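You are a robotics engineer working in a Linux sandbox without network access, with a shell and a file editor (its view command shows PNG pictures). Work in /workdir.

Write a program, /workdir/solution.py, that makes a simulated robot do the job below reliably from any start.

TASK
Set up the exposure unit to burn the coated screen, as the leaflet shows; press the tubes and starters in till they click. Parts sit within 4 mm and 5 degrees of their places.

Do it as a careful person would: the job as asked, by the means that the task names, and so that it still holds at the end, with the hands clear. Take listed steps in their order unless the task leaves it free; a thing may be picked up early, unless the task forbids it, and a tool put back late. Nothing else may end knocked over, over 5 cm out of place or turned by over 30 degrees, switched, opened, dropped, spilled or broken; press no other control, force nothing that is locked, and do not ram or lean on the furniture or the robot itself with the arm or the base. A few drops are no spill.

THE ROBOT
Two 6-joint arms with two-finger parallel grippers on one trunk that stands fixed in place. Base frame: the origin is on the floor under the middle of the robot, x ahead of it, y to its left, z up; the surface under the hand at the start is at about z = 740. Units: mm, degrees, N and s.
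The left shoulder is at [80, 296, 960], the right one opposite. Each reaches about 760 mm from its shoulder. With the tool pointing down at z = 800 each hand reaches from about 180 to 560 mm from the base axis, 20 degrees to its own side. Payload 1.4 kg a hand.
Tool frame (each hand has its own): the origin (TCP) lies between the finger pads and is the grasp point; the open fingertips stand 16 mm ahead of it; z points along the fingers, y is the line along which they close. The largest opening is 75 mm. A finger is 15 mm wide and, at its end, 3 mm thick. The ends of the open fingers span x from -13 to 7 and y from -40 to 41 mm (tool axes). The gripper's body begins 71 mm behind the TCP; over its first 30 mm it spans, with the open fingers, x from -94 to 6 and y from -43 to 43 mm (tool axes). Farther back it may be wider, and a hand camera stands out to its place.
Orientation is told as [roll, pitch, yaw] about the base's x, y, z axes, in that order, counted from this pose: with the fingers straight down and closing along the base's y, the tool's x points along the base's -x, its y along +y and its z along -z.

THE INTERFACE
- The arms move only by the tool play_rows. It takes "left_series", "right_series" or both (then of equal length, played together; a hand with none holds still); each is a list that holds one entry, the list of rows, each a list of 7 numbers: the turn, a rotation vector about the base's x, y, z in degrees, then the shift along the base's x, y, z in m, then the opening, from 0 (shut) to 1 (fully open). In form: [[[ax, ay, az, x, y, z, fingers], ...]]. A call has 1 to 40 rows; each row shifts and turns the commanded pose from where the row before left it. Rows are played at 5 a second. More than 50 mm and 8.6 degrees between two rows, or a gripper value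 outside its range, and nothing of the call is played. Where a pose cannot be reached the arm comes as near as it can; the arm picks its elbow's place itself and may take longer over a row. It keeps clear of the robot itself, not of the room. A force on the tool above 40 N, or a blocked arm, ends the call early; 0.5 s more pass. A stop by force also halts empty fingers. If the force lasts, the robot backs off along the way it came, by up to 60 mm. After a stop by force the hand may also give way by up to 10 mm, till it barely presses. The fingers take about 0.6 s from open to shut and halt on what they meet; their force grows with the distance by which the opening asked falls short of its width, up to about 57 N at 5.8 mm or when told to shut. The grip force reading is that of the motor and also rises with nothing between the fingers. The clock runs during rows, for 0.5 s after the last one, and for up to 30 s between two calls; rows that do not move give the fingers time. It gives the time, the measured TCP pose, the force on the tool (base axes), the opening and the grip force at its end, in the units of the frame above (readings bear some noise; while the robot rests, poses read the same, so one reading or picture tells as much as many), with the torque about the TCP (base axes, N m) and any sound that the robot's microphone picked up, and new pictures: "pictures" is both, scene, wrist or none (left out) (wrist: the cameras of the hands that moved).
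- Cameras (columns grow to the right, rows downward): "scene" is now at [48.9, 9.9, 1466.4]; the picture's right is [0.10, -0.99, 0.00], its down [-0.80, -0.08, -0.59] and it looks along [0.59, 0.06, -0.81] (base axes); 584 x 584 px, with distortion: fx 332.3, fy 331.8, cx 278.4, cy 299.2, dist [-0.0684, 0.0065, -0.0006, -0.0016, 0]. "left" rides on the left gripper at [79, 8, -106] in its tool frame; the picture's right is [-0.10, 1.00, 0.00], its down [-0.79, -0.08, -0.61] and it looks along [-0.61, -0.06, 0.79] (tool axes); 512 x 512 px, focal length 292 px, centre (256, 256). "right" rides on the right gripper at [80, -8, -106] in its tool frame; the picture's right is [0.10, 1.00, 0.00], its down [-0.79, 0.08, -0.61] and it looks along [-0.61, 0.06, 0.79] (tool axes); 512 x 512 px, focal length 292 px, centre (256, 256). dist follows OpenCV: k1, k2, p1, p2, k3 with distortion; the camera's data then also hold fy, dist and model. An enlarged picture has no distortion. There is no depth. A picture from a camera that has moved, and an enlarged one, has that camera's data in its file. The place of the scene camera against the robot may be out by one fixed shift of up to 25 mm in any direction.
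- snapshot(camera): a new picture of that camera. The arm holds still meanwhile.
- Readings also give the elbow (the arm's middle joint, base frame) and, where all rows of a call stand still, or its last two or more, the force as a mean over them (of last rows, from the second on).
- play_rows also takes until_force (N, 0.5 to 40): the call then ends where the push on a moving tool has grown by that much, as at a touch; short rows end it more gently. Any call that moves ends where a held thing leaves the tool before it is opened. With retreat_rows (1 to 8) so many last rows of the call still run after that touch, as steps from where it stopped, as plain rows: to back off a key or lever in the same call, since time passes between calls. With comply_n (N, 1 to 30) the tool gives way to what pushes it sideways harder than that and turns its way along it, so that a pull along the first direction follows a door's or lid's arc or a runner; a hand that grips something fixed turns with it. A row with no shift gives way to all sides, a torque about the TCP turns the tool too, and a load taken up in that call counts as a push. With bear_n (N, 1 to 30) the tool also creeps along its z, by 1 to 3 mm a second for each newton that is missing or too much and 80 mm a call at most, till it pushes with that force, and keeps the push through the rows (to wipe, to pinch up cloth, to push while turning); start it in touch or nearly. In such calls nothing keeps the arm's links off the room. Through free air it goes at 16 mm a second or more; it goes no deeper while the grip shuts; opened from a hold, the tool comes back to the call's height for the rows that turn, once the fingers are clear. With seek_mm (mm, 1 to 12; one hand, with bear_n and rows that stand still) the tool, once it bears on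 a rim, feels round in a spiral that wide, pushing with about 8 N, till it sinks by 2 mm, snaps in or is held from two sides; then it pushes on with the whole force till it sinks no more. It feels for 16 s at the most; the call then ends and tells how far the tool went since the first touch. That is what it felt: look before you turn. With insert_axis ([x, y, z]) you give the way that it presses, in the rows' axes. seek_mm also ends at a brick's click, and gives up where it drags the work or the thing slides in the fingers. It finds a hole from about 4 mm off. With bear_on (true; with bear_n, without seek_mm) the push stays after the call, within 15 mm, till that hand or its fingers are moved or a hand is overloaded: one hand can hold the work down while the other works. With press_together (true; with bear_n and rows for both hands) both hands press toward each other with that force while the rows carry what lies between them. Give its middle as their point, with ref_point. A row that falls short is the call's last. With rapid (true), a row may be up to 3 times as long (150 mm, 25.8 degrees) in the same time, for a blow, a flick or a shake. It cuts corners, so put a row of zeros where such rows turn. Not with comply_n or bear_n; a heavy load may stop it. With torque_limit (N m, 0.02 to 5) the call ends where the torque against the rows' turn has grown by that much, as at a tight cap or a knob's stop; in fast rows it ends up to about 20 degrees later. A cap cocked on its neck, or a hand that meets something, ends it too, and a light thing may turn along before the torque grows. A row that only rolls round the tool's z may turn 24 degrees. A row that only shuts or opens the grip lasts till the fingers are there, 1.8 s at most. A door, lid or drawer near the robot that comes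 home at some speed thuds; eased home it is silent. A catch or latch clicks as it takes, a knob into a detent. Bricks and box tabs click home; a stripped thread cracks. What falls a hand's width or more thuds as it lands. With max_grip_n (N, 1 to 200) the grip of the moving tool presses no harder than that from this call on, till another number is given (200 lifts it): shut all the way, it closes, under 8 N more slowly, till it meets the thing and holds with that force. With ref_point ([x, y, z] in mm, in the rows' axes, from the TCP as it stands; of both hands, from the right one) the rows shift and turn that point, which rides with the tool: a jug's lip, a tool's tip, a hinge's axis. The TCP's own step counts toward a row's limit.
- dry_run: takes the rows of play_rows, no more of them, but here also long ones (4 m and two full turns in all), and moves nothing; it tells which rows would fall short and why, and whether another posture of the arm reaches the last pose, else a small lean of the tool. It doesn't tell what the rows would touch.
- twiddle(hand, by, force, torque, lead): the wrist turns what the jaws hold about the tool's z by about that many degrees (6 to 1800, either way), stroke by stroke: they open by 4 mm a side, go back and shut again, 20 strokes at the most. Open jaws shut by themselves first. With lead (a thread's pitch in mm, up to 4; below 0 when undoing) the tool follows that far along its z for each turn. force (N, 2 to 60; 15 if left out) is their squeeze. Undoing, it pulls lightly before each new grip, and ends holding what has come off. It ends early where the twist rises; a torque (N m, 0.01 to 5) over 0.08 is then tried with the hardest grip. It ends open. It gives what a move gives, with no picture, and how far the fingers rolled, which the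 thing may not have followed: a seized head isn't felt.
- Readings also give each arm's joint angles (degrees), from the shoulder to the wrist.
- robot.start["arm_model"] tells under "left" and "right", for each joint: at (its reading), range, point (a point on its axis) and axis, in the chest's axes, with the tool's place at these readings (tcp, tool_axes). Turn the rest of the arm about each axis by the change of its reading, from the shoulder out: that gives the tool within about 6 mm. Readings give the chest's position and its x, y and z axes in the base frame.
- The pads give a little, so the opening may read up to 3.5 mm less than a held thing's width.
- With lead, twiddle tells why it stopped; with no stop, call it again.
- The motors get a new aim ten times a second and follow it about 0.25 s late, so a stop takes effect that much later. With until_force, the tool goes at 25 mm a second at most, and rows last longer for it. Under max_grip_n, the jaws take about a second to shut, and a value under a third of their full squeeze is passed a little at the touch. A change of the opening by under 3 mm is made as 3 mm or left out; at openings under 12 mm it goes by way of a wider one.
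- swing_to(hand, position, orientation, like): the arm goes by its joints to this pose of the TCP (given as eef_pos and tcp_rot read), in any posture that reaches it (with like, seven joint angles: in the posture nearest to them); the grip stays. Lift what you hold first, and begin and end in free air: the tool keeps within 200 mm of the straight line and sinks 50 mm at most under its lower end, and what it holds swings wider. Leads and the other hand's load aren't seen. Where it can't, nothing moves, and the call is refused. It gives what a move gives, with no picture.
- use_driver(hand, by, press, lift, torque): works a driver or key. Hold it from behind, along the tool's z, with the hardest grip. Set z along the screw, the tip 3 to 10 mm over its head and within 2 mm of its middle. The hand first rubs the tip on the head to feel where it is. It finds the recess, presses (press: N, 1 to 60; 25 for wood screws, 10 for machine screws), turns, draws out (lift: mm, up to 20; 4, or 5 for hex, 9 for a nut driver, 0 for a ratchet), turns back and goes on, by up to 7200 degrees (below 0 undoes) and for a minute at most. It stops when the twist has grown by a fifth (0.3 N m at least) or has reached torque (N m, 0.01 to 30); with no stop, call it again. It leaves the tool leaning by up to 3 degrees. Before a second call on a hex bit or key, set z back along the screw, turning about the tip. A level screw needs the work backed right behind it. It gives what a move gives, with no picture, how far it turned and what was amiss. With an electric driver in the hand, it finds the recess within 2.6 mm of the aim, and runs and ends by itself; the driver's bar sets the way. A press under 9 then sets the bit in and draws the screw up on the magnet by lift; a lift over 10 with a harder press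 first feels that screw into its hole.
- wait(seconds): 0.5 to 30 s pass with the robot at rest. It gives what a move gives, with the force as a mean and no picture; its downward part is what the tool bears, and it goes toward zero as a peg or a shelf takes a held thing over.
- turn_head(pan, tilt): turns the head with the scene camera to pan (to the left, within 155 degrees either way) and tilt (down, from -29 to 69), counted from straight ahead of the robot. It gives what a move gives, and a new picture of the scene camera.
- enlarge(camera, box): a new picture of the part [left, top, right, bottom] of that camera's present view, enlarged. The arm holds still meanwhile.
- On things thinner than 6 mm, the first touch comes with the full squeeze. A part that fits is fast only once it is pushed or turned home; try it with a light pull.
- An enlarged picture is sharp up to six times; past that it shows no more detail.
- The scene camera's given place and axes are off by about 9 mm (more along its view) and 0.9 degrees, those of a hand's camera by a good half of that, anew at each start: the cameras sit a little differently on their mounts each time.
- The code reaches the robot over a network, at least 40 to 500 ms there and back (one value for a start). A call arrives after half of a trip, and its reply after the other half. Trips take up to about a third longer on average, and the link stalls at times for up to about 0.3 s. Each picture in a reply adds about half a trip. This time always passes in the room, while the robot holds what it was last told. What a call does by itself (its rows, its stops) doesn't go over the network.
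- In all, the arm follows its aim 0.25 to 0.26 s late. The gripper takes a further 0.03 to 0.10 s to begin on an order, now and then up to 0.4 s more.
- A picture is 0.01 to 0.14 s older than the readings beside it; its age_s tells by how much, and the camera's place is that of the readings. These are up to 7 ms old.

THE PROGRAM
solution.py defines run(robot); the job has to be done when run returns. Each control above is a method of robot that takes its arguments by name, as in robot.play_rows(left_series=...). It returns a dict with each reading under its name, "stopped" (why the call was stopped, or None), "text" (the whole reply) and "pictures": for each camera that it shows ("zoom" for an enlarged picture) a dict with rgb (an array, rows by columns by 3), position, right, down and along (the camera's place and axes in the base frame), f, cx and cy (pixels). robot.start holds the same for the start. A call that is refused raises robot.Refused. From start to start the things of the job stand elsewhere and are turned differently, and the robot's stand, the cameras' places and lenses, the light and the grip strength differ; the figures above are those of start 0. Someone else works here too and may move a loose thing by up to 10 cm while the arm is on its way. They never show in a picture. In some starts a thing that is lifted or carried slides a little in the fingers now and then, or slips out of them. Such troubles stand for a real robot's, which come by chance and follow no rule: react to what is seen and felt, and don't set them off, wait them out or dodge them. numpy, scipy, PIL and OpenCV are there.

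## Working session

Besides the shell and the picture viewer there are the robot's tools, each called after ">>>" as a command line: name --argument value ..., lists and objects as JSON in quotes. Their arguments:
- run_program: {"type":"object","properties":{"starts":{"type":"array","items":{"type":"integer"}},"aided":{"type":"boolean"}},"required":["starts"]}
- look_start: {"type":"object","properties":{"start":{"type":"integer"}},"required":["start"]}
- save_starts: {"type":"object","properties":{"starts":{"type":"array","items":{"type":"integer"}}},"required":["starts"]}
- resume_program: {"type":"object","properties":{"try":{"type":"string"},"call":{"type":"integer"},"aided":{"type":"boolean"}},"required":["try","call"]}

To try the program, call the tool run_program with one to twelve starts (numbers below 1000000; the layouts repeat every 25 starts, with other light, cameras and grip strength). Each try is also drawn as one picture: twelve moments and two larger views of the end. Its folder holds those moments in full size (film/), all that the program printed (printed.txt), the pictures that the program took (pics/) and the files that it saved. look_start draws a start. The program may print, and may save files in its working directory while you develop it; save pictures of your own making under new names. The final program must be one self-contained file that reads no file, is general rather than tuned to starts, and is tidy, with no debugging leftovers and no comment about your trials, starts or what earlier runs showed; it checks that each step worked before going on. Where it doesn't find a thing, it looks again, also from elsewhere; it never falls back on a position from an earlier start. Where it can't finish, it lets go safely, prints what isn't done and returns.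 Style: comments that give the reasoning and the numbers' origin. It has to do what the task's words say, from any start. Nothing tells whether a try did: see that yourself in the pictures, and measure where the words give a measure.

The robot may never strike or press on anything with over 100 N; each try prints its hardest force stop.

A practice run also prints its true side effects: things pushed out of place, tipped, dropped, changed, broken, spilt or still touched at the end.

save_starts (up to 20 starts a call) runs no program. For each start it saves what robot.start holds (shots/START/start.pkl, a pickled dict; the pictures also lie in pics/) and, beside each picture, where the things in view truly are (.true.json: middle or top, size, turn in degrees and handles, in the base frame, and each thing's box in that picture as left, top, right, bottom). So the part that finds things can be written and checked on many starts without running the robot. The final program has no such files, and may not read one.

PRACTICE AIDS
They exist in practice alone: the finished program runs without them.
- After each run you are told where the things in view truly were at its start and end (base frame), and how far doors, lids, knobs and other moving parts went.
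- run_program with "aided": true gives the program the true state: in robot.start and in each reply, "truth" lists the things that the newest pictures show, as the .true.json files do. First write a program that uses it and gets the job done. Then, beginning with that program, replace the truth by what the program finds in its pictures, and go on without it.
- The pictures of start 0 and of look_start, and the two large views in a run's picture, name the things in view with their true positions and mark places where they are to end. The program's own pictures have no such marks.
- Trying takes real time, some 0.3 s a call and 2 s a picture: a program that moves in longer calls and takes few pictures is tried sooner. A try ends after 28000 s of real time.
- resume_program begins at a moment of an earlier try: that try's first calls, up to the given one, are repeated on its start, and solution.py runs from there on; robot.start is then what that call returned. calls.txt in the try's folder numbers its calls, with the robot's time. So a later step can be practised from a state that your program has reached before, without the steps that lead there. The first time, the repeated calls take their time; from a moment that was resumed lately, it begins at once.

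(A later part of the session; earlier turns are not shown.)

```bash
cd /workdir && cat src/60_robot.py
```

```text
# ------------------------------------------------------------------------------------------------
# The robot. Its readings and its cameras' places are off by millimetres and degrees, so one Kalman
# filter holds these errors together with the poses of all things, and every picture corrects both.
# ------------------------------------------------------------------------------------------------

class Belief:
    def __init__(self):
        self.x, self.P = np.zeros(0), np.zeros((0, 0))

    def add(self, cov):
        """New unknowns; gives their slots in the state."""
        self.x, self.P = np.r_[self.x, np.zeros(len(cov))], block_diag(self.P, cov)
        return np.arange(len(self.x) - len(cov), len(self.x))

    def fade(self, slots, keep, cov):
        """Keep that share of some unknowns and add fresh doubt to them."""
        self.x[slots] *= keep
        self.P[slots] *= keep
        self.P[:, slots] *= keep
        self.P[np.ix_(slots, slots)] += cov

    def expect(self, measure):
        """The pose that measure(state) should have, and its slopes along all unknowns."""
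        poses = measure(self.x + .01 * np.eye(len(self.x) + 1, len(self.x), -1))
        return poses[0], gap(poses[1:], poses[0]).T / .01

    def surprise(self, slopes, noise, info, pull):
        """The square of how many standard deviations a measured pose would move what is expected."""
        cov = slopes @ self.P @ slopes.T + noise
        weights = np.linalg.solve(np.eye(6) + info @ cov, pull)
        return weights @ cov @ weights

    def learn(self, slopes, noise, info, pull):
        """Take in a measured pose that comes as normal equations, which may be singular."""
        gain = self.P @ slopes.T @ inv(np.eye(6) + info @ (slopes @ self.P @ slopes.T + noise))
        self.x = self.x + gain @ pull
        self.P = self.P - gain @ info @ slopes @ self.P
        self.P = (self.P + self.P.T) / 2


class Thing:
    """Something that lies on the table, or rides on a carrier: an arm or another thing."""

    def __init__(self, belief, kind):
        self.belief, self.kind, self.model, self.slots = belief, kind, kind.model, belief.add(np.eye(6))
        self.carrier, self.base, self.lost, self.lifted, self.clicked = None, None, True, False, False

    def put(self, T, cov, carrier=None):
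        frame = carrier.pose() if carrier else np.eye(4)
        self.carrier, self.base, self.lost = carrier, inv(frame) @ T, False
        self.belief.fade(self.slots, 0, np.zeros((6, 6)))
        self.doubt(cov)

    def known(self):
        return not self.lost and (not isinstance(self.carrier, Thing) or self.carrier.known())

    def imagined(self, T):
        """A stand-in that lies at T, for planning ahead."""
        twin = copy.copy(self)
        twin.carrier, twin.base = None, nudge(T, -self.belief.x[self.slots])
        return twin

    def doubt(self, cov):
        cov = self.unspun(cov)
        self.belief.fade(self.slots, 1, turned(cov, self.carrier.pose()[:3, :3].T) if self.carrier else cov)

    def unspun(self, cov):
        """A covariance without the spin of a round thing, which no picture can tell."""
        axis = self.pose()[:3, 2] * self.kind.round
        keep = block_diag(np.eye(3), np.eye(3) - np.outer(axis, axis))
        return keep @ cov @ keep

    def freedom(self):
        """How it may have moved unnoticed: pushed over the table, slid in the fingers, or within its seat."""
        if self.carrier is None:
            return spread(10, 10, 3, 3, 3, 8) if self.kind in PARTS else spread(10, 10, 0, 0, 0, 4)
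        return self.unspun(spread(4, 4, 4, 7, 7, 7)) if isinstance(self.carrier, Arm) else spread(1, 1, .1, .1, .1, .7)

    def pose(self, x=None):
        x = self.belief.x if x is None else x
        local = nudge(self.base, x[..., self.slots])
        return self.carrier.pose(x) @ local if self.carrier else local


class Eye:
    """A camera. correction(state) carries its given pose into its true one."""

    def __init__(self, robot, belief, name):
        self.robot, self.belief, self.name = robot, belief, name
        self.lens = robot.start['pictures'][name]

    def camera(self, view=None):
        """Its true pose, or that of a view made of what it sees now."""
        return self.correction(self.belief.x) @ (view or self).given

    def picture(self, points, margin=0.):
        """A view that is enlarged, up to four times, on the points and so many mm around them."""
        lens, size = self.lens, len(self.lens['rgb'])
        seen = apply(inv(self.camera()), points)
        depth = np.maximum(seen[:, 2:], 30)
        flat = np.clip(seen[:, :2] / depth, -1.2, 1.2)
        k1, k2 = lens.get('dist', (0, 0))[:2]
        squared = (flat ** 2).sum(1, keepdims=True)
        pixels = (lens['cx'], lens['cy']) + lens['f'] * flat * (1 + k1 * squared + k2 * squared ** 2)
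        low, high = (pixels - margin * lens['f'] / depth).min(0), (pixels + margin * lens['f'] / depth).max(0)
        low, high = np.clip([low, high], 0, size)
        least = max(size / 8, 56 * lens['f'] / depth.mean())  # no pixel finer than the models are true, 0.2 mm
        half = min(max((high - low).max() / 2, least), size / 2)
        if half > .45 * size:
            return View(self.robot.snapshot(camera=self.name)['pictures'][self.name])
        middle = np.clip((low + high) / 2, half, size - half)
        box = np.r_[middle - half, middle + half].tolist()
        return View(self.robot.enlarge(camera=self.name, box=box)['pictures']['zoom'])


class Head(Eye):
    def __init__(self, robot, belief):
        super().__init__(robot, belief, 'scene')
        self.given = View(self.lens).given
        self.offset = belief.add(spread(12, 12, 12))  # the one fixed shift of up to 25 mm
        self.mount = belief.add(spread(5, 5, 8, .6, .6, .6))

    def correction(self, x):
        mount = nudge(np.eye(4), x[..., self.mount])
        return pose(p=x[..., self.offset]) @ self.given @ mount @ inv(self.given)

    def face(self, pan, tilt):
        view = View(self.robot.turn_head(pan=float(pan), tilt=float(tilt))['pictures']['scene'])
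        self.given = view.given
        return view


class Arm(Eye):
    """An arm with its gripper and camera. It is told true poses, and works out what to command.

    The readings are off mainly by a fixed angle in each joint, the most in the wrist, in such a
    way that the TCP is about right in the middle of the arm's own half of the table. What that
    leaves unexplained is the play: about 1 mm and 0.3 degrees that change as the arm moves on.
    """
    PLAY = spread(1.2, 1.2, 1.2, .35, .35, .35)
    STIFFNESS = np.array([80, 80, 80, 10, 10, 10])  # N m per radian: force readings over the joints' lag

    def __init__(self, robot, belief, name):
        super().__init__(robot, belief, name)
        self.side = 1 if name == 'left' else -1
        self.middle = inverse(self.side, shift(420, 250 * self.side, 800) @ DOWN)[0]
        self.zeros = belief.add(spread(1, 1, 1.3, 2.7, 1.7, 2.4))
        self.offset = belief.add(spread(4, 4, 4))
        self.mount = belief.add(spread(3.5, 3.5, 5, .35, .35, .35))
        self.play = belief.add(self.PLAY)
        self.reading = self.command = self.read(robot.start)
        self.seat = inv(self.reading) @ View(self.lens).given  # of the camera on the tool
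        self.lag = np.zeros(6)  # of the joints behind their command, in free air
        self.adrift = False  # whether the robot has changed the command, which is then known only roughly
        self.opening, self.held = 75., None
        self.note(robot.start)

    def read(self, reply):
        R = Rotation.from_euler('xyz', reply[self.name + '_tcp_rot'], degrees=True).as_matrix()
        return pose(R @ DOWN[:3, :3], reply[self.name + '_eef_pos'])

    def note(self, reply):
        """Take over the readings of a reply; the play is new after some 150 mm or 40 degrees."""
        before, self.reading = self.reading, self.read(reply)
        step = gap(self.reading, before)
        keep = np.exp(-(1 + norm(step[:3])) / 150 - norm(step[3:]) / 40)
        self.belief.fade(self.play, keep, (1 - keep ** 2) * self.PLAY)
        self.angles, self.given = inverse(self.side, self.reading)[0], self.reading @ self.seat
        self.width, self.force = reply[self.name + '_width'], np.array(reply[self.name + '_force'])
        if self.held and self.held.kind.clicks and 'snap' in reply['text'].partition('heard:')[2]:
            self.held.clicked = True

    def drift(self, x):
        """The shift that goes with the joints' errors."""
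        erring = forward(self.side, self.middle + x[..., self.zeros])
        return x[..., self.offset] + x[..., self.play[:3]] + forward(self.side, self.middle)[:3, 3] - erring[..., :3, 3]

    def pose(self, x=None, angles=None):
        """The tool's true pose, now or at other readings of the joints."""
        x = self.belief.x if x is None else x
        T = forward(self.side, (self.angles if angles is None else angles) + x[..., self.zeros])
        return nudge(T, np.concatenate([self.drift(x), x[..., self.play[3:]]], -1))

    def angles_for(self, T):
        """What the joints read when the tool truly is at T, and the reach to spare there."""
        x = self.belief.x
        angles, spare = inverse(self.side, nudge(T, -np.r_[self.drift(x), x[self.play[3:]]]))
        return angles - x[self.zeros], spare

    def correction(self, x):
        return self.pose(x) @ self.seat @ nudge(np.eye(4), x[..., self.mount]) @ inv(self.given)

    def send(self, commands, speed=45, rest=0, **options):
        """Move the command through these poses, so many mm a row, and stay for some rows."""
        rows = []
        for command in commands:
            step, self.command = gap(command, self.command), command
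            count = int(stride(step) / speed) + 1
            rows += [np.r_[step[3:] / count, step[:3] / count / 1000, self.opening / 75].tolist()] * count
        rows += [[0.] * 6 + [self.opening / 75]] * rest
        for i in range(0, len(rows), 40):
            reply = self.robot.play_rows(**{self.name + '_series': [rows[i:i + 40]]}, **options)
            self.note(reply)
            short = commands and 'out of reach' in reply['text']
            if reply['stopped'] or short:  # a stop sets the command to what is read just then, which a load shifts by 20 mm
                self.command, self.adrift = self.reading, True
            if self.held and self.width < 3:
                self.held.lost, self.held = True, None
                raise Trouble(f'something has slipped out of the {self.name} hand')
            if reply['stopped'] or short:
                raise Blocked(f'the {self.name} arm ' + ('was stopped' if reply['stopped'] else 'fell short'))

    def aim(self, angles):
        """The command for these readings of the joints; it leads by what they lagged before."""
        return forward(self.side, np.clip(angles + self.lag, LOWEST + 1, HIGHEST - 1))

    def levers(self, angles):
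        """How the TCP shifts with each joint, in m per radian."""
        return gap(forward(self.side, angles + .01 * np.eye(6)), forward(self.side, angles))[:, :3] / np.radians(10)

    def follow(self, angles, speed=45, free=True):
        """Go through these readings of the joints. Where that ends in free air, the lag is measured anew."""
        self.send(list(self.aim(angles)), speed)
        if not free:
            return
        if np.abs(self.levers(self.angles) @ self.force).max() > 7:  # friction and the heaviest part read as 4.5 N m
            raise Blocked(f'the {self.name} arm is held up')
        if self.adrift:  # the arm itself shows best where its command is
            self.send([], rest=1)
            self.command, self.adrift = self.aim(self.angles), False
            self.send([self.aim(angles[-1])], speed)
        self.lag = inverse(self.side, self.command)[0] - self.angles

    def move(self, T, speed=20, free=True):
        self.follow([self.angles_for(T)[0]], speed, free)

    def bearing(self, T, force):
        """The command to bear straight down at T: each soft joint is to go on by the angle that gives its torque."""
        angles = self.angles_for(T)[0]
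        return self.aim(angles - np.degrees(self.levers(angles)[:, 2] * force / self.STIFFNESS))

    def push(self, T, force):
        """Bear down at T, in single rapid rows; this may end as Blocked.

        The command leads by 4 to 10 mm for each newton. The robot takes three rows without headway,
        or a lead of 120 mm, for a blocked arm; it then eases off, but has pressed for half a second.
        """
        lead = stride(gap(self.bearing(T, 20), self.bearing(T, 0))) / 20
        if force * lead > 105:
            self.send([self.bearing(T, 105 / lead)], 149, rapid=True)
        self.send([self.bearing(T, min(force, 245 / lead))], 149, rapid=True)

    def open(self, width):
        """The fingers need 0.6 s for their whole way and may start 0.5 s late."""
        if abs(min(width, 75) - self.opening) >= 3:
            self.opening = float(min(width, 75))
            self.send([], rest=3)

    def shut(self, squeeze):
        self.opening = 0.
        self.send([], rest=6, max_grip_n=squeeze)


class Trouble(Exception):
    """A step has gone wrong in a way that a fresh look and another try may mend."""


class Blocked(Trouble):
    """An arm has met something that does not give way."""
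```

```bash
cd /workdir && cat src/70_world.py
```

```text
# ------------------------------------------------------------------------------------------------
# The world as the robot knows it, and the looks that keep it up to date.
# ------------------------------------------------------------------------------------------------

REGION = (200, 900, -720, 720)  # x and y of the table, as far as the arms reach and a little more
MAYBE, SURE = .4, .55  # true fits score 0.6 to 0.95 in a sharp picture, chance ones mostly under 0.45


def near_box(points, reach, low, high):
    """Which of the points (3, n) are within their reach of a box."""
    i = np.flatnonzero(points[2] - reach < high[2])
    for k in range(3):
        i = i[np.abs(points[k, i] - (low[k] + high[k]) / 2) < reach[i] + (high[k] - low[k]) / 2]
    return i


def clearance(points, room, bodies, limit=20):
    """The least distance, up to the limit, from each set of points (..., k, 3) to the table and the bodies."""
    flat, room = np.ascontiguousarray(points.reshape(-1, 3).T), np.broadcast_to(room, points.shape[:-1]).ravel()
    free = np.minimum(flat[2] - TABLE, room + limit)
    low, high = flat.min(1, initial=1e4) - 70, flat.max(1, initial=-1e4) + 70
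    for model, T in bodies:
        corners = apply(T, model.corners)
        if (corners.max(0) > low).all() and (corners.min(0) < high).all():
            near = near_box(flat, free.clip(0), corners.min(0), corners.max(0))
            local, nearest = T[:3, :3].T @ (flat[:, near] - T[:3, 3:]), free[near]
            for (planes, _, _), box in zip(model.solids if len(near) else (), model.boxes):
                i = near_box(local, nearest.clip(0), *box)
                nearest[i] = np.minimum(nearest[i], (planes[:, :3] @ local[:, i] + planes[:, 3:]).max(0))
            free[near] = nearest
    return (free - room).reshape(points.shape[:-1]).min(-1)


class World:
    def __init__(self, robot):
        self.belief = Belief()
        self.head = Head(robot, self.belief)
        self.arms = [Arm(robot, self.belief, name) for name in ('left', 'right')]
        self.case, self.leaflet = Thing(self.belief, CASE), Thing(self.belief, LEAFLET)
        self.boards = [Thing(self.belief, BOARD), Thing(self.belief, LAMP_BOARD)]
        self.parts = [Thing(self.belief, kind) for kind, count in PARTS.items() for _ in range(count)]
        self.edge, self.random = REGION[0], np.random.default_rng(0)

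    def things(self, *without):
        """All that has been found and not been lost since."""
        return [thing for thing in (self.case, self.leaflet, *self.boards, *self.parts) if thing.known() and thing not in without]

    def lost(self):
        return [thing for thing in (self.case, *self.parts) if thing.lost]

    def bodies(self, *without):
        """Models and poses of all that the hands must keep clear of.

        That includes what is too far out to be looked at: a wall may stand from 300 mm beyond the
        middle of the left board, and laundry lies beyond the right one and the parts around it.
        """
        bodies = [(thing.model, thing.pose()) for thing in self.things(*without)] + [(DECK, LEVEL)]
        if not self.boards[0].lost:
            left, right = (board.pose()[1, 3] for board in self.boards)
            right = min([right - 270] + [thing.pose()[1, 3] - 55 for thing in self.things() if not thing.carrier])
            bodies += [(WALL, shift(y=left + 300)), (LAUNDRY, shift(y=right))]
        return bodies

    def around(self, eye, view, thing):
        """What may hide the thing or lie behind it, in the camera's frame. Boards are wood like the table."""
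        to_camera = inv(eye.camera(view))
        bodies = [(other.model, other.pose()) for other in self.things(thing, *self.boards)]
        bodies += [(hand_model(round(arm.width)), arm.pose()) for arm in self.arms]
        return [(model, to_camera @ T) for model, T in bodies]

    def expect(self, eye, view, thing):
        return self.belief.expect(lambda x: inv(eye.correction(x) @ view.given) @ thing.pose(x))

    def learn(self, eye, view, thing, fit):
        """The filter trusts a fit only as far as the model is true (0.15 mm) and edges are sharp (half a pixel)."""
        M, slopes = self.expect(eye, view, thing)
        distance = norm(M[:3, 3])
        error = np.hypot(.15, .5 * distance / view.f)
        noise = spread([error] * 3, [np.degrees(1.5 * error / thing.model.radius)] * 3)
        noise[:3, :3] += np.outer(M[:3, 3], M[:3, 3]) * (error / thing.model.radius) ** 2
        measured = slopes, noise, fit.info, fit.pull + fit.info @ gap(fit.M, M)
        if self.belief.surprise(*measured) > 20:  # more than the robot's errors explain, so the thing has moved
            if fit.score < SURE:
                return False
            thing.doubt(thing.freedom())
        self.belief.learn(*measured)
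        return True

    def look(self, eye, *things):
        """Measure things in one picture, and tell for each whether it was seen."""
        view = eye.picture(np.vstack([apply(thing.pose(), thing.model.corners) for thing in things]), 15)
        return [self.measure(eye, view, thing) for thing in things]

    def measure(self, eye, view, thing):
        """Fit a thing where it should be and, unless that is plainly right, where it may have got to."""
        M, slopes = self.expect(eye, view, thing)
        cov = 2 * slopes @ self.belief.P @ slopes.T + spread([.7] * 6)
        others = self.around(eye, view, thing)
        fit = locate(view, thing.model, M, cov, others)
        if fit.score < .8:
            wider = locate(view, thing.model, M, cov + turned(thing.freedom(), eye.camera()[:3, :3].T), others)
            if wider.score > max(fit.score + .03, SURE):
                fit = wider
        if fit.score < (SURE if np.trace(cov[:2, :2]) > 50 else MAYBE) or fit.count < 25:  # chance needs room
            return False
        return self.learn(eye, view, thing, fit)

    def calibrate_camera(self, arm):
        """Find where the hand's camera sits on the tool, from the fingertips in its picture."""
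        view = arm.picture(apply(arm.pose(), block(-25, 7, -45, 45, -28, TIP)), 10)
        M, slopes = self.belief.expect(lambda x: inv(arm.correction(x) @ view.given) @ arm.pose(x))
        fit = locate(view, fingertips(round(arm.width, 1)), M, 2 * slopes @ self.belief.P @ slopes.T)
        if fit.score > SURE:
            self.belief.learn(slopes, spread(.3, .3, .5, .3, .3, .3), fit.info, fit.pull + fit.info @ gap(fit.M, M))
        return fit.score > SURE

    def overview(self, pan, tilt):
        """An overhead view of the table, from the scene camera's picture and eight enlargements."""
        views = [self.head.face(pan, tilt)]
        xs, ys = np.linspace(*REGION[:2], 3), np.linspace(*REGION[2:], 5)
        for x, y in itertools.product(range(2), range(4)):
            views.append(self.head.picture(block(*xs[x:x + 2], *ys[y:y + 2], TABLE, TABLE + 1), 15))
        return overhead(views, self.head.camera(), REGION)

    def survey(self, eye, top):
        """Search an overhead view for all that is not yet found or has been lost."""
        for kind in (CASE, LEAFLET, *PARTS):
            if kind is TUBE and self.boards[0].lost:
                self.find_boards(eye, top)
            for effort in (1, 2, 3):
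                self.find(eye, top, kind, effort)
            if self.case.lost:
                return

    def find(self, eye, top, kind, effort):
        """Search for the lost things of one kind; those not found stay lost.

        Effort 1 is for things that lie level, on the table or 9 mm higher on a board; 2 for those that
        lean across a board's edge, small ones by 25 degrees; 3 for what has fallen into or on the case.
        """
        fixed, fallen = kind in (CASE, LEAFLET), effort == 3
        lost = [thing for thing in (self.case, self.leaflet, *self.parts)
                if thing.kind is kind and thing.lost and (thing.lifted or not fallen)]
        if not lost:
            return
        height, depth, lean = ((0, .1, .05) if fixed else (25 if kind.clicks else 70, 20, 20) if fallen
                               else (7, 5, 550 / kind.model.radius))
        tilts = np.r_[[LEVEL], turn(Y, (-lean, lean)), turn(X, (-lean, lean))][:2 * effort - 1]
        rests = shift(z=TABLE + height) @ yawed(kind.rests, np.clip(1100 / kind.model.radius, 4, 20), tilts)
        camera, possible = eye.camera(top), self.on_case if fallen else self.on_table
        candidates = (M for M in scan(top, kind.model, rests, [(BACKDROP, LEVEL)] * fallen) if possible(kind, camera, M))
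        candidates = list(itertools.islice(candidates, 3 + 2 * len(lost) + 7 * fallen))
        if kind is GLASS:  # only its pins and the gaps between its guides tell its back from its front
            candidates += [M @ HALF_TURN[1] for M in candidates[:2]]
        cov = effort * spread(5, 5, 10, lean / 3 + 1, lean / 3 + 1, 5)

        def fit_in(view, M):
            fit = locate(view, kind.model, inv(view.given) @ top.given @ M, turned(cov, eye.camera(view)[:3, :3].T),
                         self.around(eye, view, None), 2 if effort == 1 else 8)
            whole = len(view.samples(kind.model, fit.M, (), 5)[0]) + 1
            fit.score *= min(1, 2 * fit.count / whole)  # what is mostly hidden fits too easily
            return fit

        for fit, rest in sorted(((fit_in(top, M), camera @ M) for M in candidates), key=lambda entry: -entry[0].score):
            if not lost or fit.score < MAYBE or not possible(kind, eye.camera(top), fit.M):
                continue
            if kind is LEAFLET:
                return self.pin(eye, top, self.leaflet, fit.M)
            view = eye.picture(apply(eye.camera(top) @ fit.M, kind.model.corners), 12)
            fit = fit_in(view, fit.M)
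            if fit.score > SURE:
                thing = lost.pop()
                thing.put(nudge(rest, gap(eye.camera(view) @ fit.M, rest) * LEVEL_STEP),
                          spread(100, 100, depth, lean / 2, lean / 2, 20))
                self.learn(eye, view, thing, fit)
                if not fixed:  # from afar, a small flaw of the model looks like a large change of distance
                    thing.doubt(spread(3, 3, 5, 2, 2, 1) * (1 + 3 * fallen))

    def on_table(self, kind, camera, M):
        """Whether a thing seen at M would be on the table, before the leaflet and not in another's place."""
        T = camera @ M
        for other in self.things(*self.boards):
            low, high = other.model.corners.min(0), other.model.corners.max(0)
            if other is self.leaflet:
                low, high = low - (60, 25, 0), high + (60, 500, 0)  # its lower edge passes for a tube
            local = apply(inv(other.pose()) @ T, kind.core)
            if ((local > low - (0, 0, 10)) & (local < high)).all(1).any():
                return False
        return T[0, 3] > (self.case.pose()[0, 3] if kind is LEAFLET else self.edge - 10)

    def on_case(self, kind, camera, M):
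        """Whether a thing seen at M would be at the case, and is not one of its kind that is known to be there."""
        rays = unit(apply(M, kind.core))
        for other in self.things():
            if other.kind is kind and np.isfinite(cast([(kind.model, inv(camera) @ other.pose())], rays)[0]).mean() > .5:
                return False
        return (np.abs((inv(self.case.pose()) @ camera @ M)[:2, 3]) < np.add((114, 90), kind.model.radius)).all()

    def find_boards(self, eye, top):
        """Find the boards, and from them the table's edge, which is 215 mm before their middles."""
        camera, covered = eye.camera(top), np.zeros(top.rgb.shape[:2], np.uint8)
        for thing in self.things():
            pixels = top.pixel(apply(inv(camera) @ thing.pose(), thing.model.corners))
            cv2.fillConvexPoly(covered, cv2.convexHull(np.int32(pixels)), 1)
        for board, M in zip(self.boards, grained_boards(top, covered > 0)):
            fit = locate(top, board.model, M, spread(6, 6, 3, .3, .3, 1.5), self.around(eye, top, board), 6)
            self.pin(eye, top, board, fit.M)
        self.edge = np.mean([board.pose()[0, 3] for board in self.boards]) - 215

    def pin(self, eye, top, thing, M):
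        """Put a roughly modelled thing on the table by its direction and yaw alone.

        That tells nothing about the camera, but lets the thing move along when the camera is corrected.
        """
        T, ray = eye.camera(top) @ M, unit(M[:3, 3])
        thing.put(shift(*T[:2, 3], TABLE) @ turn(Z, heading(T[:3, 0])), spread(300, 300, .1, .05, .05, 30))
        info = block_diag(np.eye(3) - np.outer(ray, ray), spread(0, 0, 1))
        expected, slopes = self.expect(eye, top, thing)
        self.belief.learn(slopes, spread(3, 3, 3, 1, 1, 1), info, info @ gap(M, expected))
```

```bash
cd /workdir && cat src/80_planning.py
```

```text
# ------------------------------------------------------------------------------------------------
# Planning: which arm takes a thing by which grip, where it is put down on the way to be gripped
# anew, and how high the hand travels.
# ------------------------------------------------------------------------------------------------

HOVER = 50  # mm between a grip or a seat and the place from which the hand looks and closes in
LIFT = 22  # mm that a thing is lifted straight up before it is carried, and held over its guides
GAPE, CROOKED_GAPE = 10, 46  # how much wider than a thing the fingers open for it
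REGRIP = 4  # the cost of putting a thing down on the way; a plain, easy move costs about 2
LENS = np.array([79, 0, -106])  # where a hand's camera is on the tool
FAIR = 3  # a seat that costs more needs the arm well stretched and the hand leaning by some 30 degrees


def backed(T, distance):
    """The tool drawn back between its own axis and the vertical, in the plane of its pads."""
    x, z = T[..., :3, 0], T[..., :3, 2]
    return pose(p=distance * unit(unit(x * x[..., 2:] + z * z[..., 2:]) - z)) @ T


def strain(arm, T):
    """The cost of poses near a joint's stop or the arm's full stretch; infinite beyond them."""
    angles, spare = arm.angles_for(T)
    margin = np.minimum(angles - LOWEST, HIGHEST - angles).min(-1)
    margin = np.minimum(margin, 75 + arm.side * angles[..., 0])  # farther across it would meet the other arm
    rear = T[..., :3, :] @ (105, 0, -119, 1)  # the corner of the hand's camera, which must keep off the robot's stand
    free = (margin > 2) & (spare > 7) & ((rear[..., 0] > 178) | (rear[..., 2] > 908))
    return np.where(free, 2 * np.exp(-margin.clip(0) / 6) + 8 * np.exp(-spare.clip(0) / 12), np.inf)


def grip_costs(arms, kind, P, bodies, seat=False, crooked=None):
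    """The cost [arm, grip] of holding a thing at P, and which of its like turns gives that cost.

    Without bodies only level ground is minded, which is much quicker. `crooked` turns the grips.
    At a seat, the hand's camera should look from above, for it cannot judge distance as finely.
    """
    tools = P @ kind.alike @ (kind.grips if crooked is None else crooked @ kind.grips)[:, None]
    lean = angle_between(tools[..., :3, 2], -Z)
    g, s = np.nonzero(lean < 66)
    T = tools[g, s]
    cost = (1 + seat) * np.array([strain(arm, T) for arm in arms]) + (lean[g, s] / 40) ** 2 + kind.costs[g] / 2
    cost += seat * (angle_between(T[:, :3, :3] @ LENS, Z) / 72) ** 12
    if kind.round and bodies and not seat:  # a wall of the case may hide so small a thing altogether
        cost += 5 * (clearance(apply(T, np.outer(np.linspace(.15, .8, 9), LENS)), 0, bodies, 1) < 0)
    ground = apply(P, kind.model.corners)[:, 2].min()
    for width in np.unique(kind.widths):
        i = np.flatnonzero(np.isfinite(cost).any(0) & (kind.widths[g] == width))
        apart, shut = hand_points(width + (GAPE if crooked is None else CROOKED_GAPE)), hand_points(width)
        free = (T[i, 2, :3] @ apart[0].T + T[i, 2, 3:] - apart[1]).min(1) - ground
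        for (points, room), near in () if bodies is None else ((apart, bodies + [(kind.model, P)]), (shut, bodies)):
            clear = free > -2
            free[clear] = np.minimum(free[clear], clearance(apply(T[i[clear]], points), room, near, 4.5))
        # The soft arm can brush past something by 2 mm, but only if there is no other way.
        cost[:, i] += np.where(free > .5, 4 * np.exp(-free.clip(0, 4.5) / 2), np.where(free > -2, 20 - 2 * free, np.inf))
    for arm, row in zip(arms, cost):
        i = np.isfinite(row)
        row[i] += .3 * (strain(arm, backed(T[i], HOVER)) + strain(arm, shift(z=LIFT + seat * kind.entry) @ T[i]))
    table = np.full((len(arms), *lean.shape), np.inf, np.float32)
    table[:, g, s] = cost
    return table.min(2), table.argmin(2)


def swivel(grip, degrees):
    """A turn of a thing about the upright line through the fingertips of a grip."""
    tips = pose(p=grip[..., :3, 3] + TIP * grip[..., :3, 2])
    return tips @ turn(Z, degrees) @ inv(tips)


def crooked_costs(arms, P, bodies, costs):
    """Better grips of the film at P, and their turns.

    Its bar often lies far off and across the arm, where the hand cannot lean along it to reach.
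    But the film is so light that fingers which come down crooked swing it round as they close.
    """
    twists, sheet = np.zeros(costs.shape), FILM.filling[FILM.filling[:, 2] == 0] + 5 * Z
    for twist in (-50, -35, -20, 20, 35, 50):
        cost = grip_costs(arms, FILM, P, bodies, crooked=swivel(FILM.grips, twist))[0] + 1 + abs(twist) / 25
        for g in np.flatnonzero((cost < costs).any(0)):
            swept = apply(P @ swivel(FILM.grips[g], np.linspace(0, twist, 9)[1:]), sheet)
            cost[:, g] += 0 if clearance(swept, 0, bodies, 5).min() > 3 else np.inf
        twists[cost < costs] = twist
        costs = np.minimum(cost, costs)
    return costs, twists


class Ground:
    """A map, at 2 mm a cell, of how far each place on the table is from what lies there."""

    def __init__(self, world, thing):
        def distance(things):
            free = np.ones((500, 750), np.uint8)
            for corners in things:
                cv2.fillConvexPoly(free, cv2.convexHull(np.stack(self.cell(corners)[::-1], -1)), 0)
            return 2 * (cv2.distanceTransform(free, cv2.DIST_L2, 5) - cv2.distanceTransform(1 - free, cv2.DIST_L2, 5))

        self.edge = world.edge
        self.boards = distance(apply(board.pose(), board.model.corners) for board in world.boards)
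        cradles = [apply(board.pose(), points) for board in world.boards for *_, points in board.model.solids[1:]]
        self.free = distance([apply(T, model.corners) for model, T in world.bodies(thing, *world.boards)]
                             + cradles + [block(0, world.edge + 5, -750, 750, 0, 0)])

    @staticmethod
    def cell(points):
        return np.int32(np.clip(points[..., 0] / 2, 0, 499)), np.int32(np.clip(points[..., 1] / 2 + 375, 0, 749))

    def spots(self, kind, rests):
        """Poses in which a thing would lie level and clear of others: well on a board, or off both."""
        grid = np.stack(np.meshgrid(np.arange(240, 701, 20), np.arange(-560, 561, 20), TABLE), -1).reshape(-1, 3)
        inside = -self.boards[self.cell(grid)]
        poses = pose(p=grid + np.outer(inside > 0, 9 * Z))[:, None] @ rests
        cells = self.cell(apply(poses, kind.filling))
        level = (inside[:, None] > 35) | (self.boards[cells].min(-1) > 18)
        safe = grid[:, :1] > self.edge + 70 * kind.round  # it may roll a little
        return poses[level & safe & (self.free[cells].min(-1) > 20)]


class Leg:
    """One move of a thing. hold and approach are the tool's pose on it, after and before the fingers close."""

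    def __init__(self, arm, thing, hold, twist, width, target, last, cost):
        self.arm, self.thing, self.hold, self.width = arm, thing, hold, width
        self.approach, self.opening = swivel(hold, twist) @ hold, width + (CROOKED_GAPE if twist else GAPE)
        self.target, self.last, self.cost = target, last, cost
        # To put a round thing on the table its grip is known well enough, and seen end on it would be misjudged.
        self.delicate = last or not thing.kind.round
        self.origin, self.returns = None, 0  # where the thing was taken from, and the tries to put it back there


def settled(world, thing):
    """The pose of a thing, raised if it was measured as lying a little in the table or a board."""
    boards = [(board.model, board.pose()) for board in world.boards]
    return shift(z=-clearance(apply(thing.pose(), thing.model.corners), 0, boards, 0)) @ thing.pose()


def plan(world, thing, goal, whim=0.):
    """The first leg of the cheapest way to the goal, by way of up to two places on the table.

    whim scatters the costs of the grips, so that what has failed is not simply done again.
    """
    kind, bodies = thing.kind, world.bodies(thing)

    def weigh(P, bodies):
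        return [table.ravel() for table in grip_costs(world.arms, kind, P, bodies, P is goal)]

    places = [settled(world, thing), goal]
    costs, turns = (list(column) for column in zip(*(weigh(P, bodies) for P in places)))
    twists = np.zeros(len(costs[0]))
    if kind is FILM:
        costs[0], twists = (table.ravel() for table in crooked_costs(world.arms, places[0], bodies, costs[0].reshape(2, -1)))
    costs[0] = costs[0] + whim * world.random.random(len(twists))
    route, total = [], (costs[0] + costs[1]).min()
    if total > REGRIP + 3 and np.isfinite(costs[0]).any() and np.isfinite(costs[1]).any():
        ground = Ground(world, thing)
        for rest in kind.rests:
            for P in world.random.permutation(ground.spots(kind, yawed([rest], 30)))[:240 // len(kind.rests)]:
                for column, entry in zip((places, costs, turns), (P, *weigh(P, None))):
                    column.append(entry)
        costs, checked = np.array(costs, np.float32), {0, 1}
        legs = np.array([(costs + row).min(1) for row in costs]) + REGRIP * (1 - np.eye(len(costs)))
        while True:  # check the places on the best route against all bodies, until it has no unchecked ones
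            totals = legs[0][:, None] + np.where(np.eye(len(legs)), 0, legs) + legs[1] - REGRIP
            totals[:2], totals[:, :2] = np.inf, np.inf
            stops = np.unravel_index(totals.argmin(), totals.shape)
            if totals[stops] >= total:
                break
            if checked.issuperset(stops):
                route, total = stops, totals[stops]
                break
            for k in set(stops) - checked:
                checked.add(k)
                costs[k], turns[k] = weigh(places[k], bodies)
                legs[k] = legs[:, k] = (costs + costs[k]).min(1) + REGRIP
    if not np.isfinite(total):
        return None
    stop = route[0] if len(route) else 1
    best = (costs[0] + costs[stop]).argmin()
    arm, grip = divmod(best, len(kind.grips))
    before, after = (kind.alike[turns[k][best]] for k in (0, stop))
    return Leg(world.arms[arm], thing, before @ kind.grips[grip], twists[best], kind.widths[grip],
               places[stop] @ after @ inv(before), stop == 1, total)


def seats(C):
    """The kind and pose of each part in the finished unit, with the case at C."""
    poses = {CASE: C}
    for kind, below, local in STEPS:
        poses[kind] = poses[below] @ local
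        yield kind, poses[kind]


def hardest_seat(world, C, limit=np.inf):
    """The cost of the hardest seat with the case at C; it gives up as soon as that is over the limit."""
    bodies, worst = world.bodies(world.case, *world.parts) + [(CASE.model, C)], 0
    for kind, P in seats(C):
        if worst < limit:
            worst = max(worst, grip_costs(world.arms, kind, P, bodies, True)[0].min())
        bodies.append((kind.model, P))
    return worst


def rehearse(world, C):
    """The cost of each part's way with the case at C. Round ones always find room to be gripped anew."""
    world, costs = copy.copy(world), []
    world.case, world.parts = world.case.imagined(C), [part for part in world.parts if not part.lost]
    waiting = list(world.parts)
    for kind, P in seats(C):
        for part in [part for part in waiting if part.kind is kind][:1]:
            if kind.round:
                costs.append(grip_costs(world.arms, kind, settled(world, part), world.bodies(part))[0].min())
            else:
                costs.append(leg.cost if (leg := plan(world, part, P)) else np.inf)
            waiting.remove(part)
            world.parts[world.parts.index(part)] = part.imagined(P)
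    return np.minimum(costs, 200)


def plan_drag(world):
    """A drag of the case that makes the job easier by more than it costs, or None."""
    C, ground, bodies = world.case.pose(), Ground(world, world.case), world.bodies(world.case)
    hardest, ways = hardest_seat(world, C), rehearse(world, C)
    if hardest < FAIR and (ways < 30).all():
        return None
    best, leg, first = hardest + ways.sum() / 10 - 1, None, grip_costs(world.arms, CASE, C, bodies)[0]
    for yaw in (0, -12, 12, -25, 25):  # for each turn the place with the easiest seats, at 1 for 200 mm of way
        least, choice = 20, None
        for x, y in itertools.product(range(-20, 181, 20), (0, -20, 20, -40, 40)):
            step = np.array([-x, y, 0, 0, 0, yaw])
            cells = ground.cell(apply(nudge(C, np.linspace(0, step, 8)), CASE.filling))
            room = np.minimum(ground.free[cells], ground.boards[cells]).min(1)
            if step.any() and room[1:].min() > min(room[0] - 3, 12):
                target, effort = nudge(C, step), norm(step * (1, 2, 1, 1, 1, 2)) / 200
                cost = effort + hardest_seat(world, target, least - effort)
                if cost < least and (grips := first + grip_costs(world.arms, CASE, target, bodies)[0]).min() < 20:
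                    least, choice = cost, (target, *np.unravel_index(grips.argmin(), grips.shape))
        if choice and (total := least + rehearse(world, choice[0]).sum() / 10) < best:
            target, arm, grip = choice
            best, leg = total, Leg(world.arms[arm], world.case, CASE.grips[grip], 0, CASE.widths[grip], target, True, least)
    return leg


def travel(world, arm, angles):
    """Move an arm by its joints, raised on the way as far as is needed to keep 20 mm off everything."""
    points, room = hand_points(round(arm.opening if arm.held is None else arm.width))
    if arm.held is not None:
        load = apply(inv(arm.pose()) @ arm.held.pose(), arm.held.kind.filling)
        points, room = np.r_[points, load], np.r_[room, .02 * norm(load, axis=1)]
    bodies, paths = world.bodies(arm.held), []
    for rise in (0, 4, 8, 13, 20, 30, 45):  # degrees of the upper arm, some 8 mm each; the wrist keeps the hand's pitch
        lift = np.array([0, -rise, 0, rise, 0, 0])
        corners = np.array([arm.angles, *np.clip([arm.angles + lift, angles + lift], LOWEST + 2, HIGHEST - 2), angles])
        path = np.vstack([np.linspace(a, b, int((np.abs(b - a) / (3, 3, 3, 5, 5, 7)).max()) + 2)[1:]
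                          for a, b in zip(corners, corners[1:]) if (a != b).any()] + [angles])
        free = clearance(apply(arm.pose(angles=np.r_[[arm.angles], path]), points), room, bodies)
        paths.append((min(free[1:].min() - min(free[0], free[-1]) + 1, 0), -rise, path))
        if paths[-1][0] == 0:
            break
    arm.follow(max(paths, key=lambda entry: entry[:2])[2])


def outlooks(world, arms, point, distance):
    """Arms and tool poses that have a point that far ahead: the easiest, and the easiest from another side."""
    T = (shift(*point) @ turn(Z, np.arange(0, 360, 20))[:, None] @ turn(Y, np.arange(-60, 61, 15)) @ DOWN
         @ shift(z=-distance)).reshape(-1, 4, 4)
    points, room = hand_points(75)
    cost = np.array([strain(arm, T) for arm in arms]) + (angle_between(T[:, :3, 2], -Z) / 40) ** 2
    cost[:, clearance(apply(T, points), room, world.bodies(), 40) < 30] = np.inf
    found = []
    while len(found) < 2 and np.isfinite(cost).any():
        arm, k = np.unravel_index(cost.argmin(), cost.shape)
        found.append((arms[arm], T[k]))
        cost[:, angle_between(T[:, :3, 1], T[k, :3, 1]) < 70] += 5
    return found
```

```bash
cd /workdir && cat src/90_job.py; cat dev/full.py; cat tools/b.sh
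```

```text
# ------------------------------------------------------------------------------------------------
# The job.
# ------------------------------------------------------------------------------------------------

class Job:
    def __init__(self, robot):
        self.world = World(robot)
        self.pan = robot.start['head pan, tilt'][0]  # the head starts out facing the work
        self.troubles = Trouble, robot.Refused, np.linalg.LinAlgError
        self.seated = []  # the things that are in place, in the order of the steps
        self.chosen = None  # the thing that is on its way there
        self.drags = 0
        self.leg = None  # from the moment a hand sets out for a thing until it has let go again

    def park(self, *arms):
        """Raise arms out of the scene camera's view and of each other's way."""
        for arm in arms:
            angles = np.array([20. * arm.side, -15, -20, -10, 0, 0])
            if np.abs(angles - arm.angles).max() > 10:
                travel(self.world, arm, angles)

    def go(self, arm, T):
        self.park(*(other for other in self.world.arms if other is not arm))
        travel(self.world, arm, arm.angles_for(T)[0])

    def watch(self, arms, thing, *more):
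        """Look at a thing from close by, and then from another side; tells each time whether it was seen."""
        middle = apply(thing.pose(), thing.model.centres).mean(0)
        for arm, T in outlooks(self.world, arms, middle, 60 + thing.model.radius / 2):
            arm.open(75)
            self.go(arm, T)
            yield self.world.look(arm, *more, thing)[-1]

    def inspect(self, thing):
        thing.lost = thing.lost or not any(self.watch(self.world.arms, thing))

    def overviews(self):
        """Overhead views: by the head at three angles, and then by the hands over the case and all the table."""
        world = self.world
        for pan, tilt in ((0, 58), (18, 64), (-18, 52)):
            self.park(*world.arms)
            yield world.head, world.overview(self.pan + pan, tilt)
        if not world.boards[0].lost:
            spots = [(world.case.pose()[:2, 3], 2)]
            spots += [((world.edge + x, y), 1) for x in (330, 130) for y in (0, -250, 250, -450, 450)]
            for spot, sides in spots:
                for arm, T in outlooks(world, world.arms, (*spot, TABLE), 190)[:sides]:
                    arm.open(75)
                    self.go(arm, T)
                    region = np.repeat(spot, 2) + (-170, 170, -170, 170)
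                    yield arm, overhead([arm.picture(block(*region, TABLE, TABLE + 1))], arm.camera(), region)

    def search(self):
        """Find all that is lost, and make sure of each find from close by."""
        world, views = self.world, self.overviews()
        while (lost := world.lost()) and (view := next(views, None)):
            world.survey(*view)
            if world.case in lost and not world.case.lost:  # it is large and crisp, and so shows the arms' errors best
                world.case.lost = not any([seen for arm in world.arms for seen in self.watch([arm], world.case)])
            for thing in sorted(set(lost) & set(world.things(world.case)), key=lambda thing: -thing.pose()[1, 3]):
                self.inspect(thing)
        if world.case.lost:
            raise Trouble('the case cannot be found')

    def grip(self, leg):
        """Close the fingers on a thing. Gives False if it no longer lies as the leg was planned for."""
        world, arm, thing, planned = self.world, leg.arm, leg.thing, leg.thing.pose()
        self.leg = leg
        arm.open(leg.opening)
        self.go(arm, backed(planned @ leg.approach, HOVER))
        for distances in ((22,), (12, 5, 0)):
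            if not world.look(arm, thing)[0]:
                raise Trouble(f'the {thing.kind.name} is not where it was')
            if displacement(thing.kind, thing.pose(), planned) > 5:
                self.let_go()
                return False
            for distance in distances:  # short steps, each of which makes up for the last one's miss
                arm.move(backed(thing.pose() @ leg.approach, distance))
        for _ in range(2):  # friction may hold the hand up, and at their very tips the fingers have no hold
            if gap(arm.pose(), thing.pose() @ leg.approach)[2] > 1:
                arm.move(thing.pose() @ leg.approach)
        arm.shut(thing.kind.squeeze)
        if not -4.5 < arm.width - leg.width < 2:
            raise Trouble(f'the fingers missed the {thing.kind.name}')
        return True

    def lift(self):
        leg, arm, thing = self.leg, self.leg.arm, self.leg.thing
        leg.origin = arm.pose(), apply(thing.pose(), thing.model.corners)[:, 2].min()
        thing.put(thing.pose() @ leg.approach @ inv(leg.hold), spread(1.5, 1.5, 1.5, 2, 2, 2), arm)
        arm.held, thing.lifted = thing, True
        for height in (LIFT, LIFT + 10):  # the first move shows how far the arm sags under the load
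            arm.move(shift(z=height) @ leg.origin[0])
        if leg.delicate:
            self.world.look(arm, thing)

    def let_go(self, T=None):
        """Open the fingers and draw back. A held thing is left at T."""
        arm, opening = self.leg.arm, self.leg.opening
        if arm.held:
            arm.held.put(T, spread(2, 2, 2, 2, 2, 2))
        arm.held, start = None, arm.pose()
        arm.open(opening)
        self.leg = None
        for distance in (20, HOVER):
            arm.move(backed(start, distance), free=distance > 20)

    def lower(self, support):
        """Bring the held thing down on its target, which may be a seat on a support."""
        world, leg, arm, thing, kind = self.world, self.leg, self.leg.arm, self.leg.thing, self.leg.thing.kind
        supports, entry = ([*dict.fromkeys((world.case, support))], kind.entry) if support else ([], 0)
        local = inv(support.pose()) @ leg.target if support else None

        def target(height=0):
            return shift(z=height) @ (support.pose() @ local if support else leg.target)

        def goal(height):
            return target(height) @ inv(thing.pose()) @ arm.pose()

        self.go(arm, goal(entry + LIFT))
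        for _ in range(3):
            seen = world.look(arm, *supports, thing)[:-1] if leg.delicate else []
            arm.move(goal(entry + 13))
            if support and not any(seen + world.look(arm, *supports, thing)[:-1]):
                raise Trouble(f'the place for the {kind.name} cannot be seen')
            points, room = hand_points(round(arm.width))
            if clearance(apply(goal(0), points), room, world.bodies(thing)) < -3 or strain(arm, goal(0)) == np.inf:
                raise Trouble(f'the {kind.name} has slid too far in the fingers')
            # Friction holds the arm back by some 3 mm either way, so it is lined up on the way down only.
            for height in entry + np.array([9, 5.5, 2.5]):
                arm.move(goal(height))
                if displacement(kind, thing.pose(), target(), (1, 1, 0)) < 1.3:
                    break
            for height in np.linspace(entry, -3, int(entry / 5) + 2):
                arm.move(goal(height), 10, free=False)
                if gap(arm.pose(), goal(height))[2] > 7:
                    break
            if support:
                self.feel(goal(0))
            if not support or self.press(goal(0)):
                arm.move(shift(z=-1) @ arm.pose(), 10, free=False)
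                return self.let_go(target())
            arm.move(goal(entry + LIFT))
        raise Trouble(f'the {kind.name} does not go in')

    def feel(self, T):
        """While the hand is held up above T, bear down with 2 N and rub in widening circles, turning to and fro."""
        arm = self.leg.arm
        circle = [np.array([np.cos(a), np.sin(a), 0, 0, 0, 0]) for a in np.radians(range(0, 360, 45))]
        for radius, way in itertools.product((2, 4, 6, 8), (1, -1)):  # friction takes up some 3 mm of that
            above = gap(arm.pose(), T)[2]
            if above > 2 and not arm.held.clicked:
                twist = np.array([0, 0, 0, 0, 0, .5 * way * (not arm.held.kind.round)])
                arm.send([arm.bearing(nudge(shift(z=above) @ T, radius * (point + twist)), 2) for point in circle], 20)

    def press(self, T):
        """Tell whether the held thing is home; one that clicks is pressed harder and harder until it does."""
        arm, thing = self.leg.arm, self.leg.thing
        if not thing.kind.clicks:
            return gap(arm.pose(), T)[2] < 3
        for force in (6, 9, 12, 16, 20, 24, 28, 32, 36):  # the robot would stop at 40 N
            if thing.clicked or force > 6 and gap(arm.pose(), T)[2] > 4:
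                break
            with contextlib.suppress(Blocked):
                arm.push(T, force)
        with contextlib.suppress(Blocked):
            arm.push(T, 0)
        return thing.clicked

    def carry(self, leg, support):
        """Make one leg. Tells whether the thing has been heard or seen to be in its seat on the support."""
        world, arm, thing = self.world, leg.arm, leg.thing
        local = inv(support.pose()) @ leg.target
        if not self.grip(leg):
            return False
        self.lift()
        self.lower(support if leg.last else None)
        if not leg.last:
            if not world.look(arm, thing)[0]:
                self.inspect(thing)
            return False
        if thing.clicked:
            return True
        supports, seen = [*dict.fromkeys((world.case, support))], False
        for sight in itertools.chain([world.look(arm, *supports, thing)[-1]], self.watch(world.arms, thing, *supports)):
            seen |= sight
            if sight and displacement(thing.kind, thing.pose(), support.pose() @ local) < 4:
                return True
        thing.lost = not seen
        raise Trouble(f'the {thing.kind.name} does not lie in its place')

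    def drag(self, leg):
        """Slide the case by its wall. Each short step leans harder by what the last one fell short."""
        arm, case = leg.arm, leg.thing
        if self.grip(leg):
            start, before, lead = arm.pose(), case.pose(), np.zeros(6)
            way = gap(leg.target @ inv(before) @ start, start) * LEVEL_STEP
            for part in np.minimum(1, np.arange(1, stride(way) / 8 + 4) * 8 / stride(way)):
                arm.move(nudge(start, part * way + lead), 8, free=False)
                lead += part * way - gap(arm.pose(), start) * LEVEL_STEP
            arm.move(arm.pose(), 8, free=False)
            case.put(nudge(before, gap(arm.pose() @ inv(start) @ before, before) * LEVEL_STEP), spread(8, 8, .1, .05, .05, 5))
            self.let_go()
            self.inspect(case)

    def empty_hand(self):
        """End a leg that went wrong. What is still loose in the fingers goes back to where it was taken from."""
        arm, thing = self.leg.arm, self.leg.thing
        arm.send([arm.aim(arm.angles)], rest=3)
        if arm.held and not thing.clicked and self.leg.returns < 2:
            self.leg.returns += 1
            T, ground = self.leg.origin
            lowest = apply(T @ inv(arm.pose()) @ thing.pose(), thing.model.corners)[:, 2].min()
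            T = shift(z=max(ground - lowest, 0)) @ T
            arm.move(shift(z=thing.kind.entry + LIFT) @ arm.pose(), free=False)
            self.go(arm, shift(z=LIFT) @ T)
            for height in (10, 4, -2):
                arm.move(shift(z=height) @ T, free=height > 5)
        self.let_go(thing.pose())

    def attempt(self, action, *arguments):
        """Repeat an action until it is done, setting things right after each trouble."""
        failures, suspects = 0, []
        for _ in range(20):
            try:
                if self.leg:
                    suspects = [self.leg.thing, self.world.case]
                    self.empty_hand()
                while suspects:
                    self.inspect(suspects.pop())
                if action(*arguments, failures):
                    return
            except self.troubles as trouble:
                print('Trying again:', trouble)
                failures += 1
                if failures == 8:
                    break
        raise Trouble('it went wrong too often')

    def prepare(self, failures):
        """Find everything, and bring the case within easy reach."""
        self.search()
        leg = plan_drag(self.world) if failures < 3 and self.drags < 3 else None
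        if leg:
            self.drags += 1
            self.drag(leg)
        return not leg

    def advance(self, failures):
        """Make one more leg toward the next step; tells whether that has completed it."""
        world, (kind, below, local) = self.world, STEPS[len(self.seated)]
        support = next(thing for thing in (world.case, *self.seated) if thing.kind is below)
        if not (self.chosen and self.chosen.clicked):
            self.search()
            if any(thing.lifted for thing in world.lost()):  # it may lie just where the next one is to go
                raise Trouble(f'the {kind.name} that was in the hand cannot be found')
            things = [thing for thing in world.things(*self.seated) if thing.kind is kind]
            legs = []
            for group in ([thing for thing in things if thing.lifted], things):  # first what may lie in the others' way
                legs = legs or [leg for thing in group if (leg := plan(world, thing, support.pose() @ local, failures))]
            if not legs:
                raise Trouble(f'there is no {kind.name} that can be brought to its place')
            leg = min(legs, key=lambda leg: leg.cost)
            self.chosen = leg.thing
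            if not self.carry(leg, support):
                return False
        self.chosen.put(support.pose() @ local, spread(1, 1, .2, .2, .2, .6), support)
        self.seated.append(self.chosen)
        self.chosen = None
        return True

    def work(self):
        for arm in self.world.arms:
            self.world.calibrate_camera(arm)
        self.attempt(self.prepare)
        while len(self.seated) < len(STEPS):
            self.attempt(self.advance)

    def rest(self, failures):
        self.park(*self.world.arms)
        return True


def run(robot):
    job = Job(robot)
    for action in (job.work, lambda: job.attempt(job.rest)):
        try:
            action()
        except job.troubles as trouble:
            print('Giving up:', trouble)
    left = [kind.name for kind, _, _ in STEPS[len(job.seated):]]
    print('Not put in: ' + ', '.join(left) if left else 'The exposure unit is set up.')
import sys
sys.path.insert(0,'/workdir/dev')
from hooks import *
def run(robot):
    core.run(Counted(robot))
#!/bin/bash
# compact brief: only legs with something unusual, or all with -a
cd /workdir; A=0; [ "$1" = -a ] && { A=1; shift; }
for r in "$@"; do for d in runs/${r}*; do python tools/brief.py $d | sed 's/ p6([^|]*p\([0-9]*\)([-0-9.]*) |/ ..p\1 |/' | awk -v A=$A 'A||/=====|!!|STOP|\?\]| d \(|S[0-9][0-9]|D[3-9]|THUD|p3[26]|a[0-9.]* .*p.* a[0-9]/' | cut -c1-${W:-260}; done; done
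```

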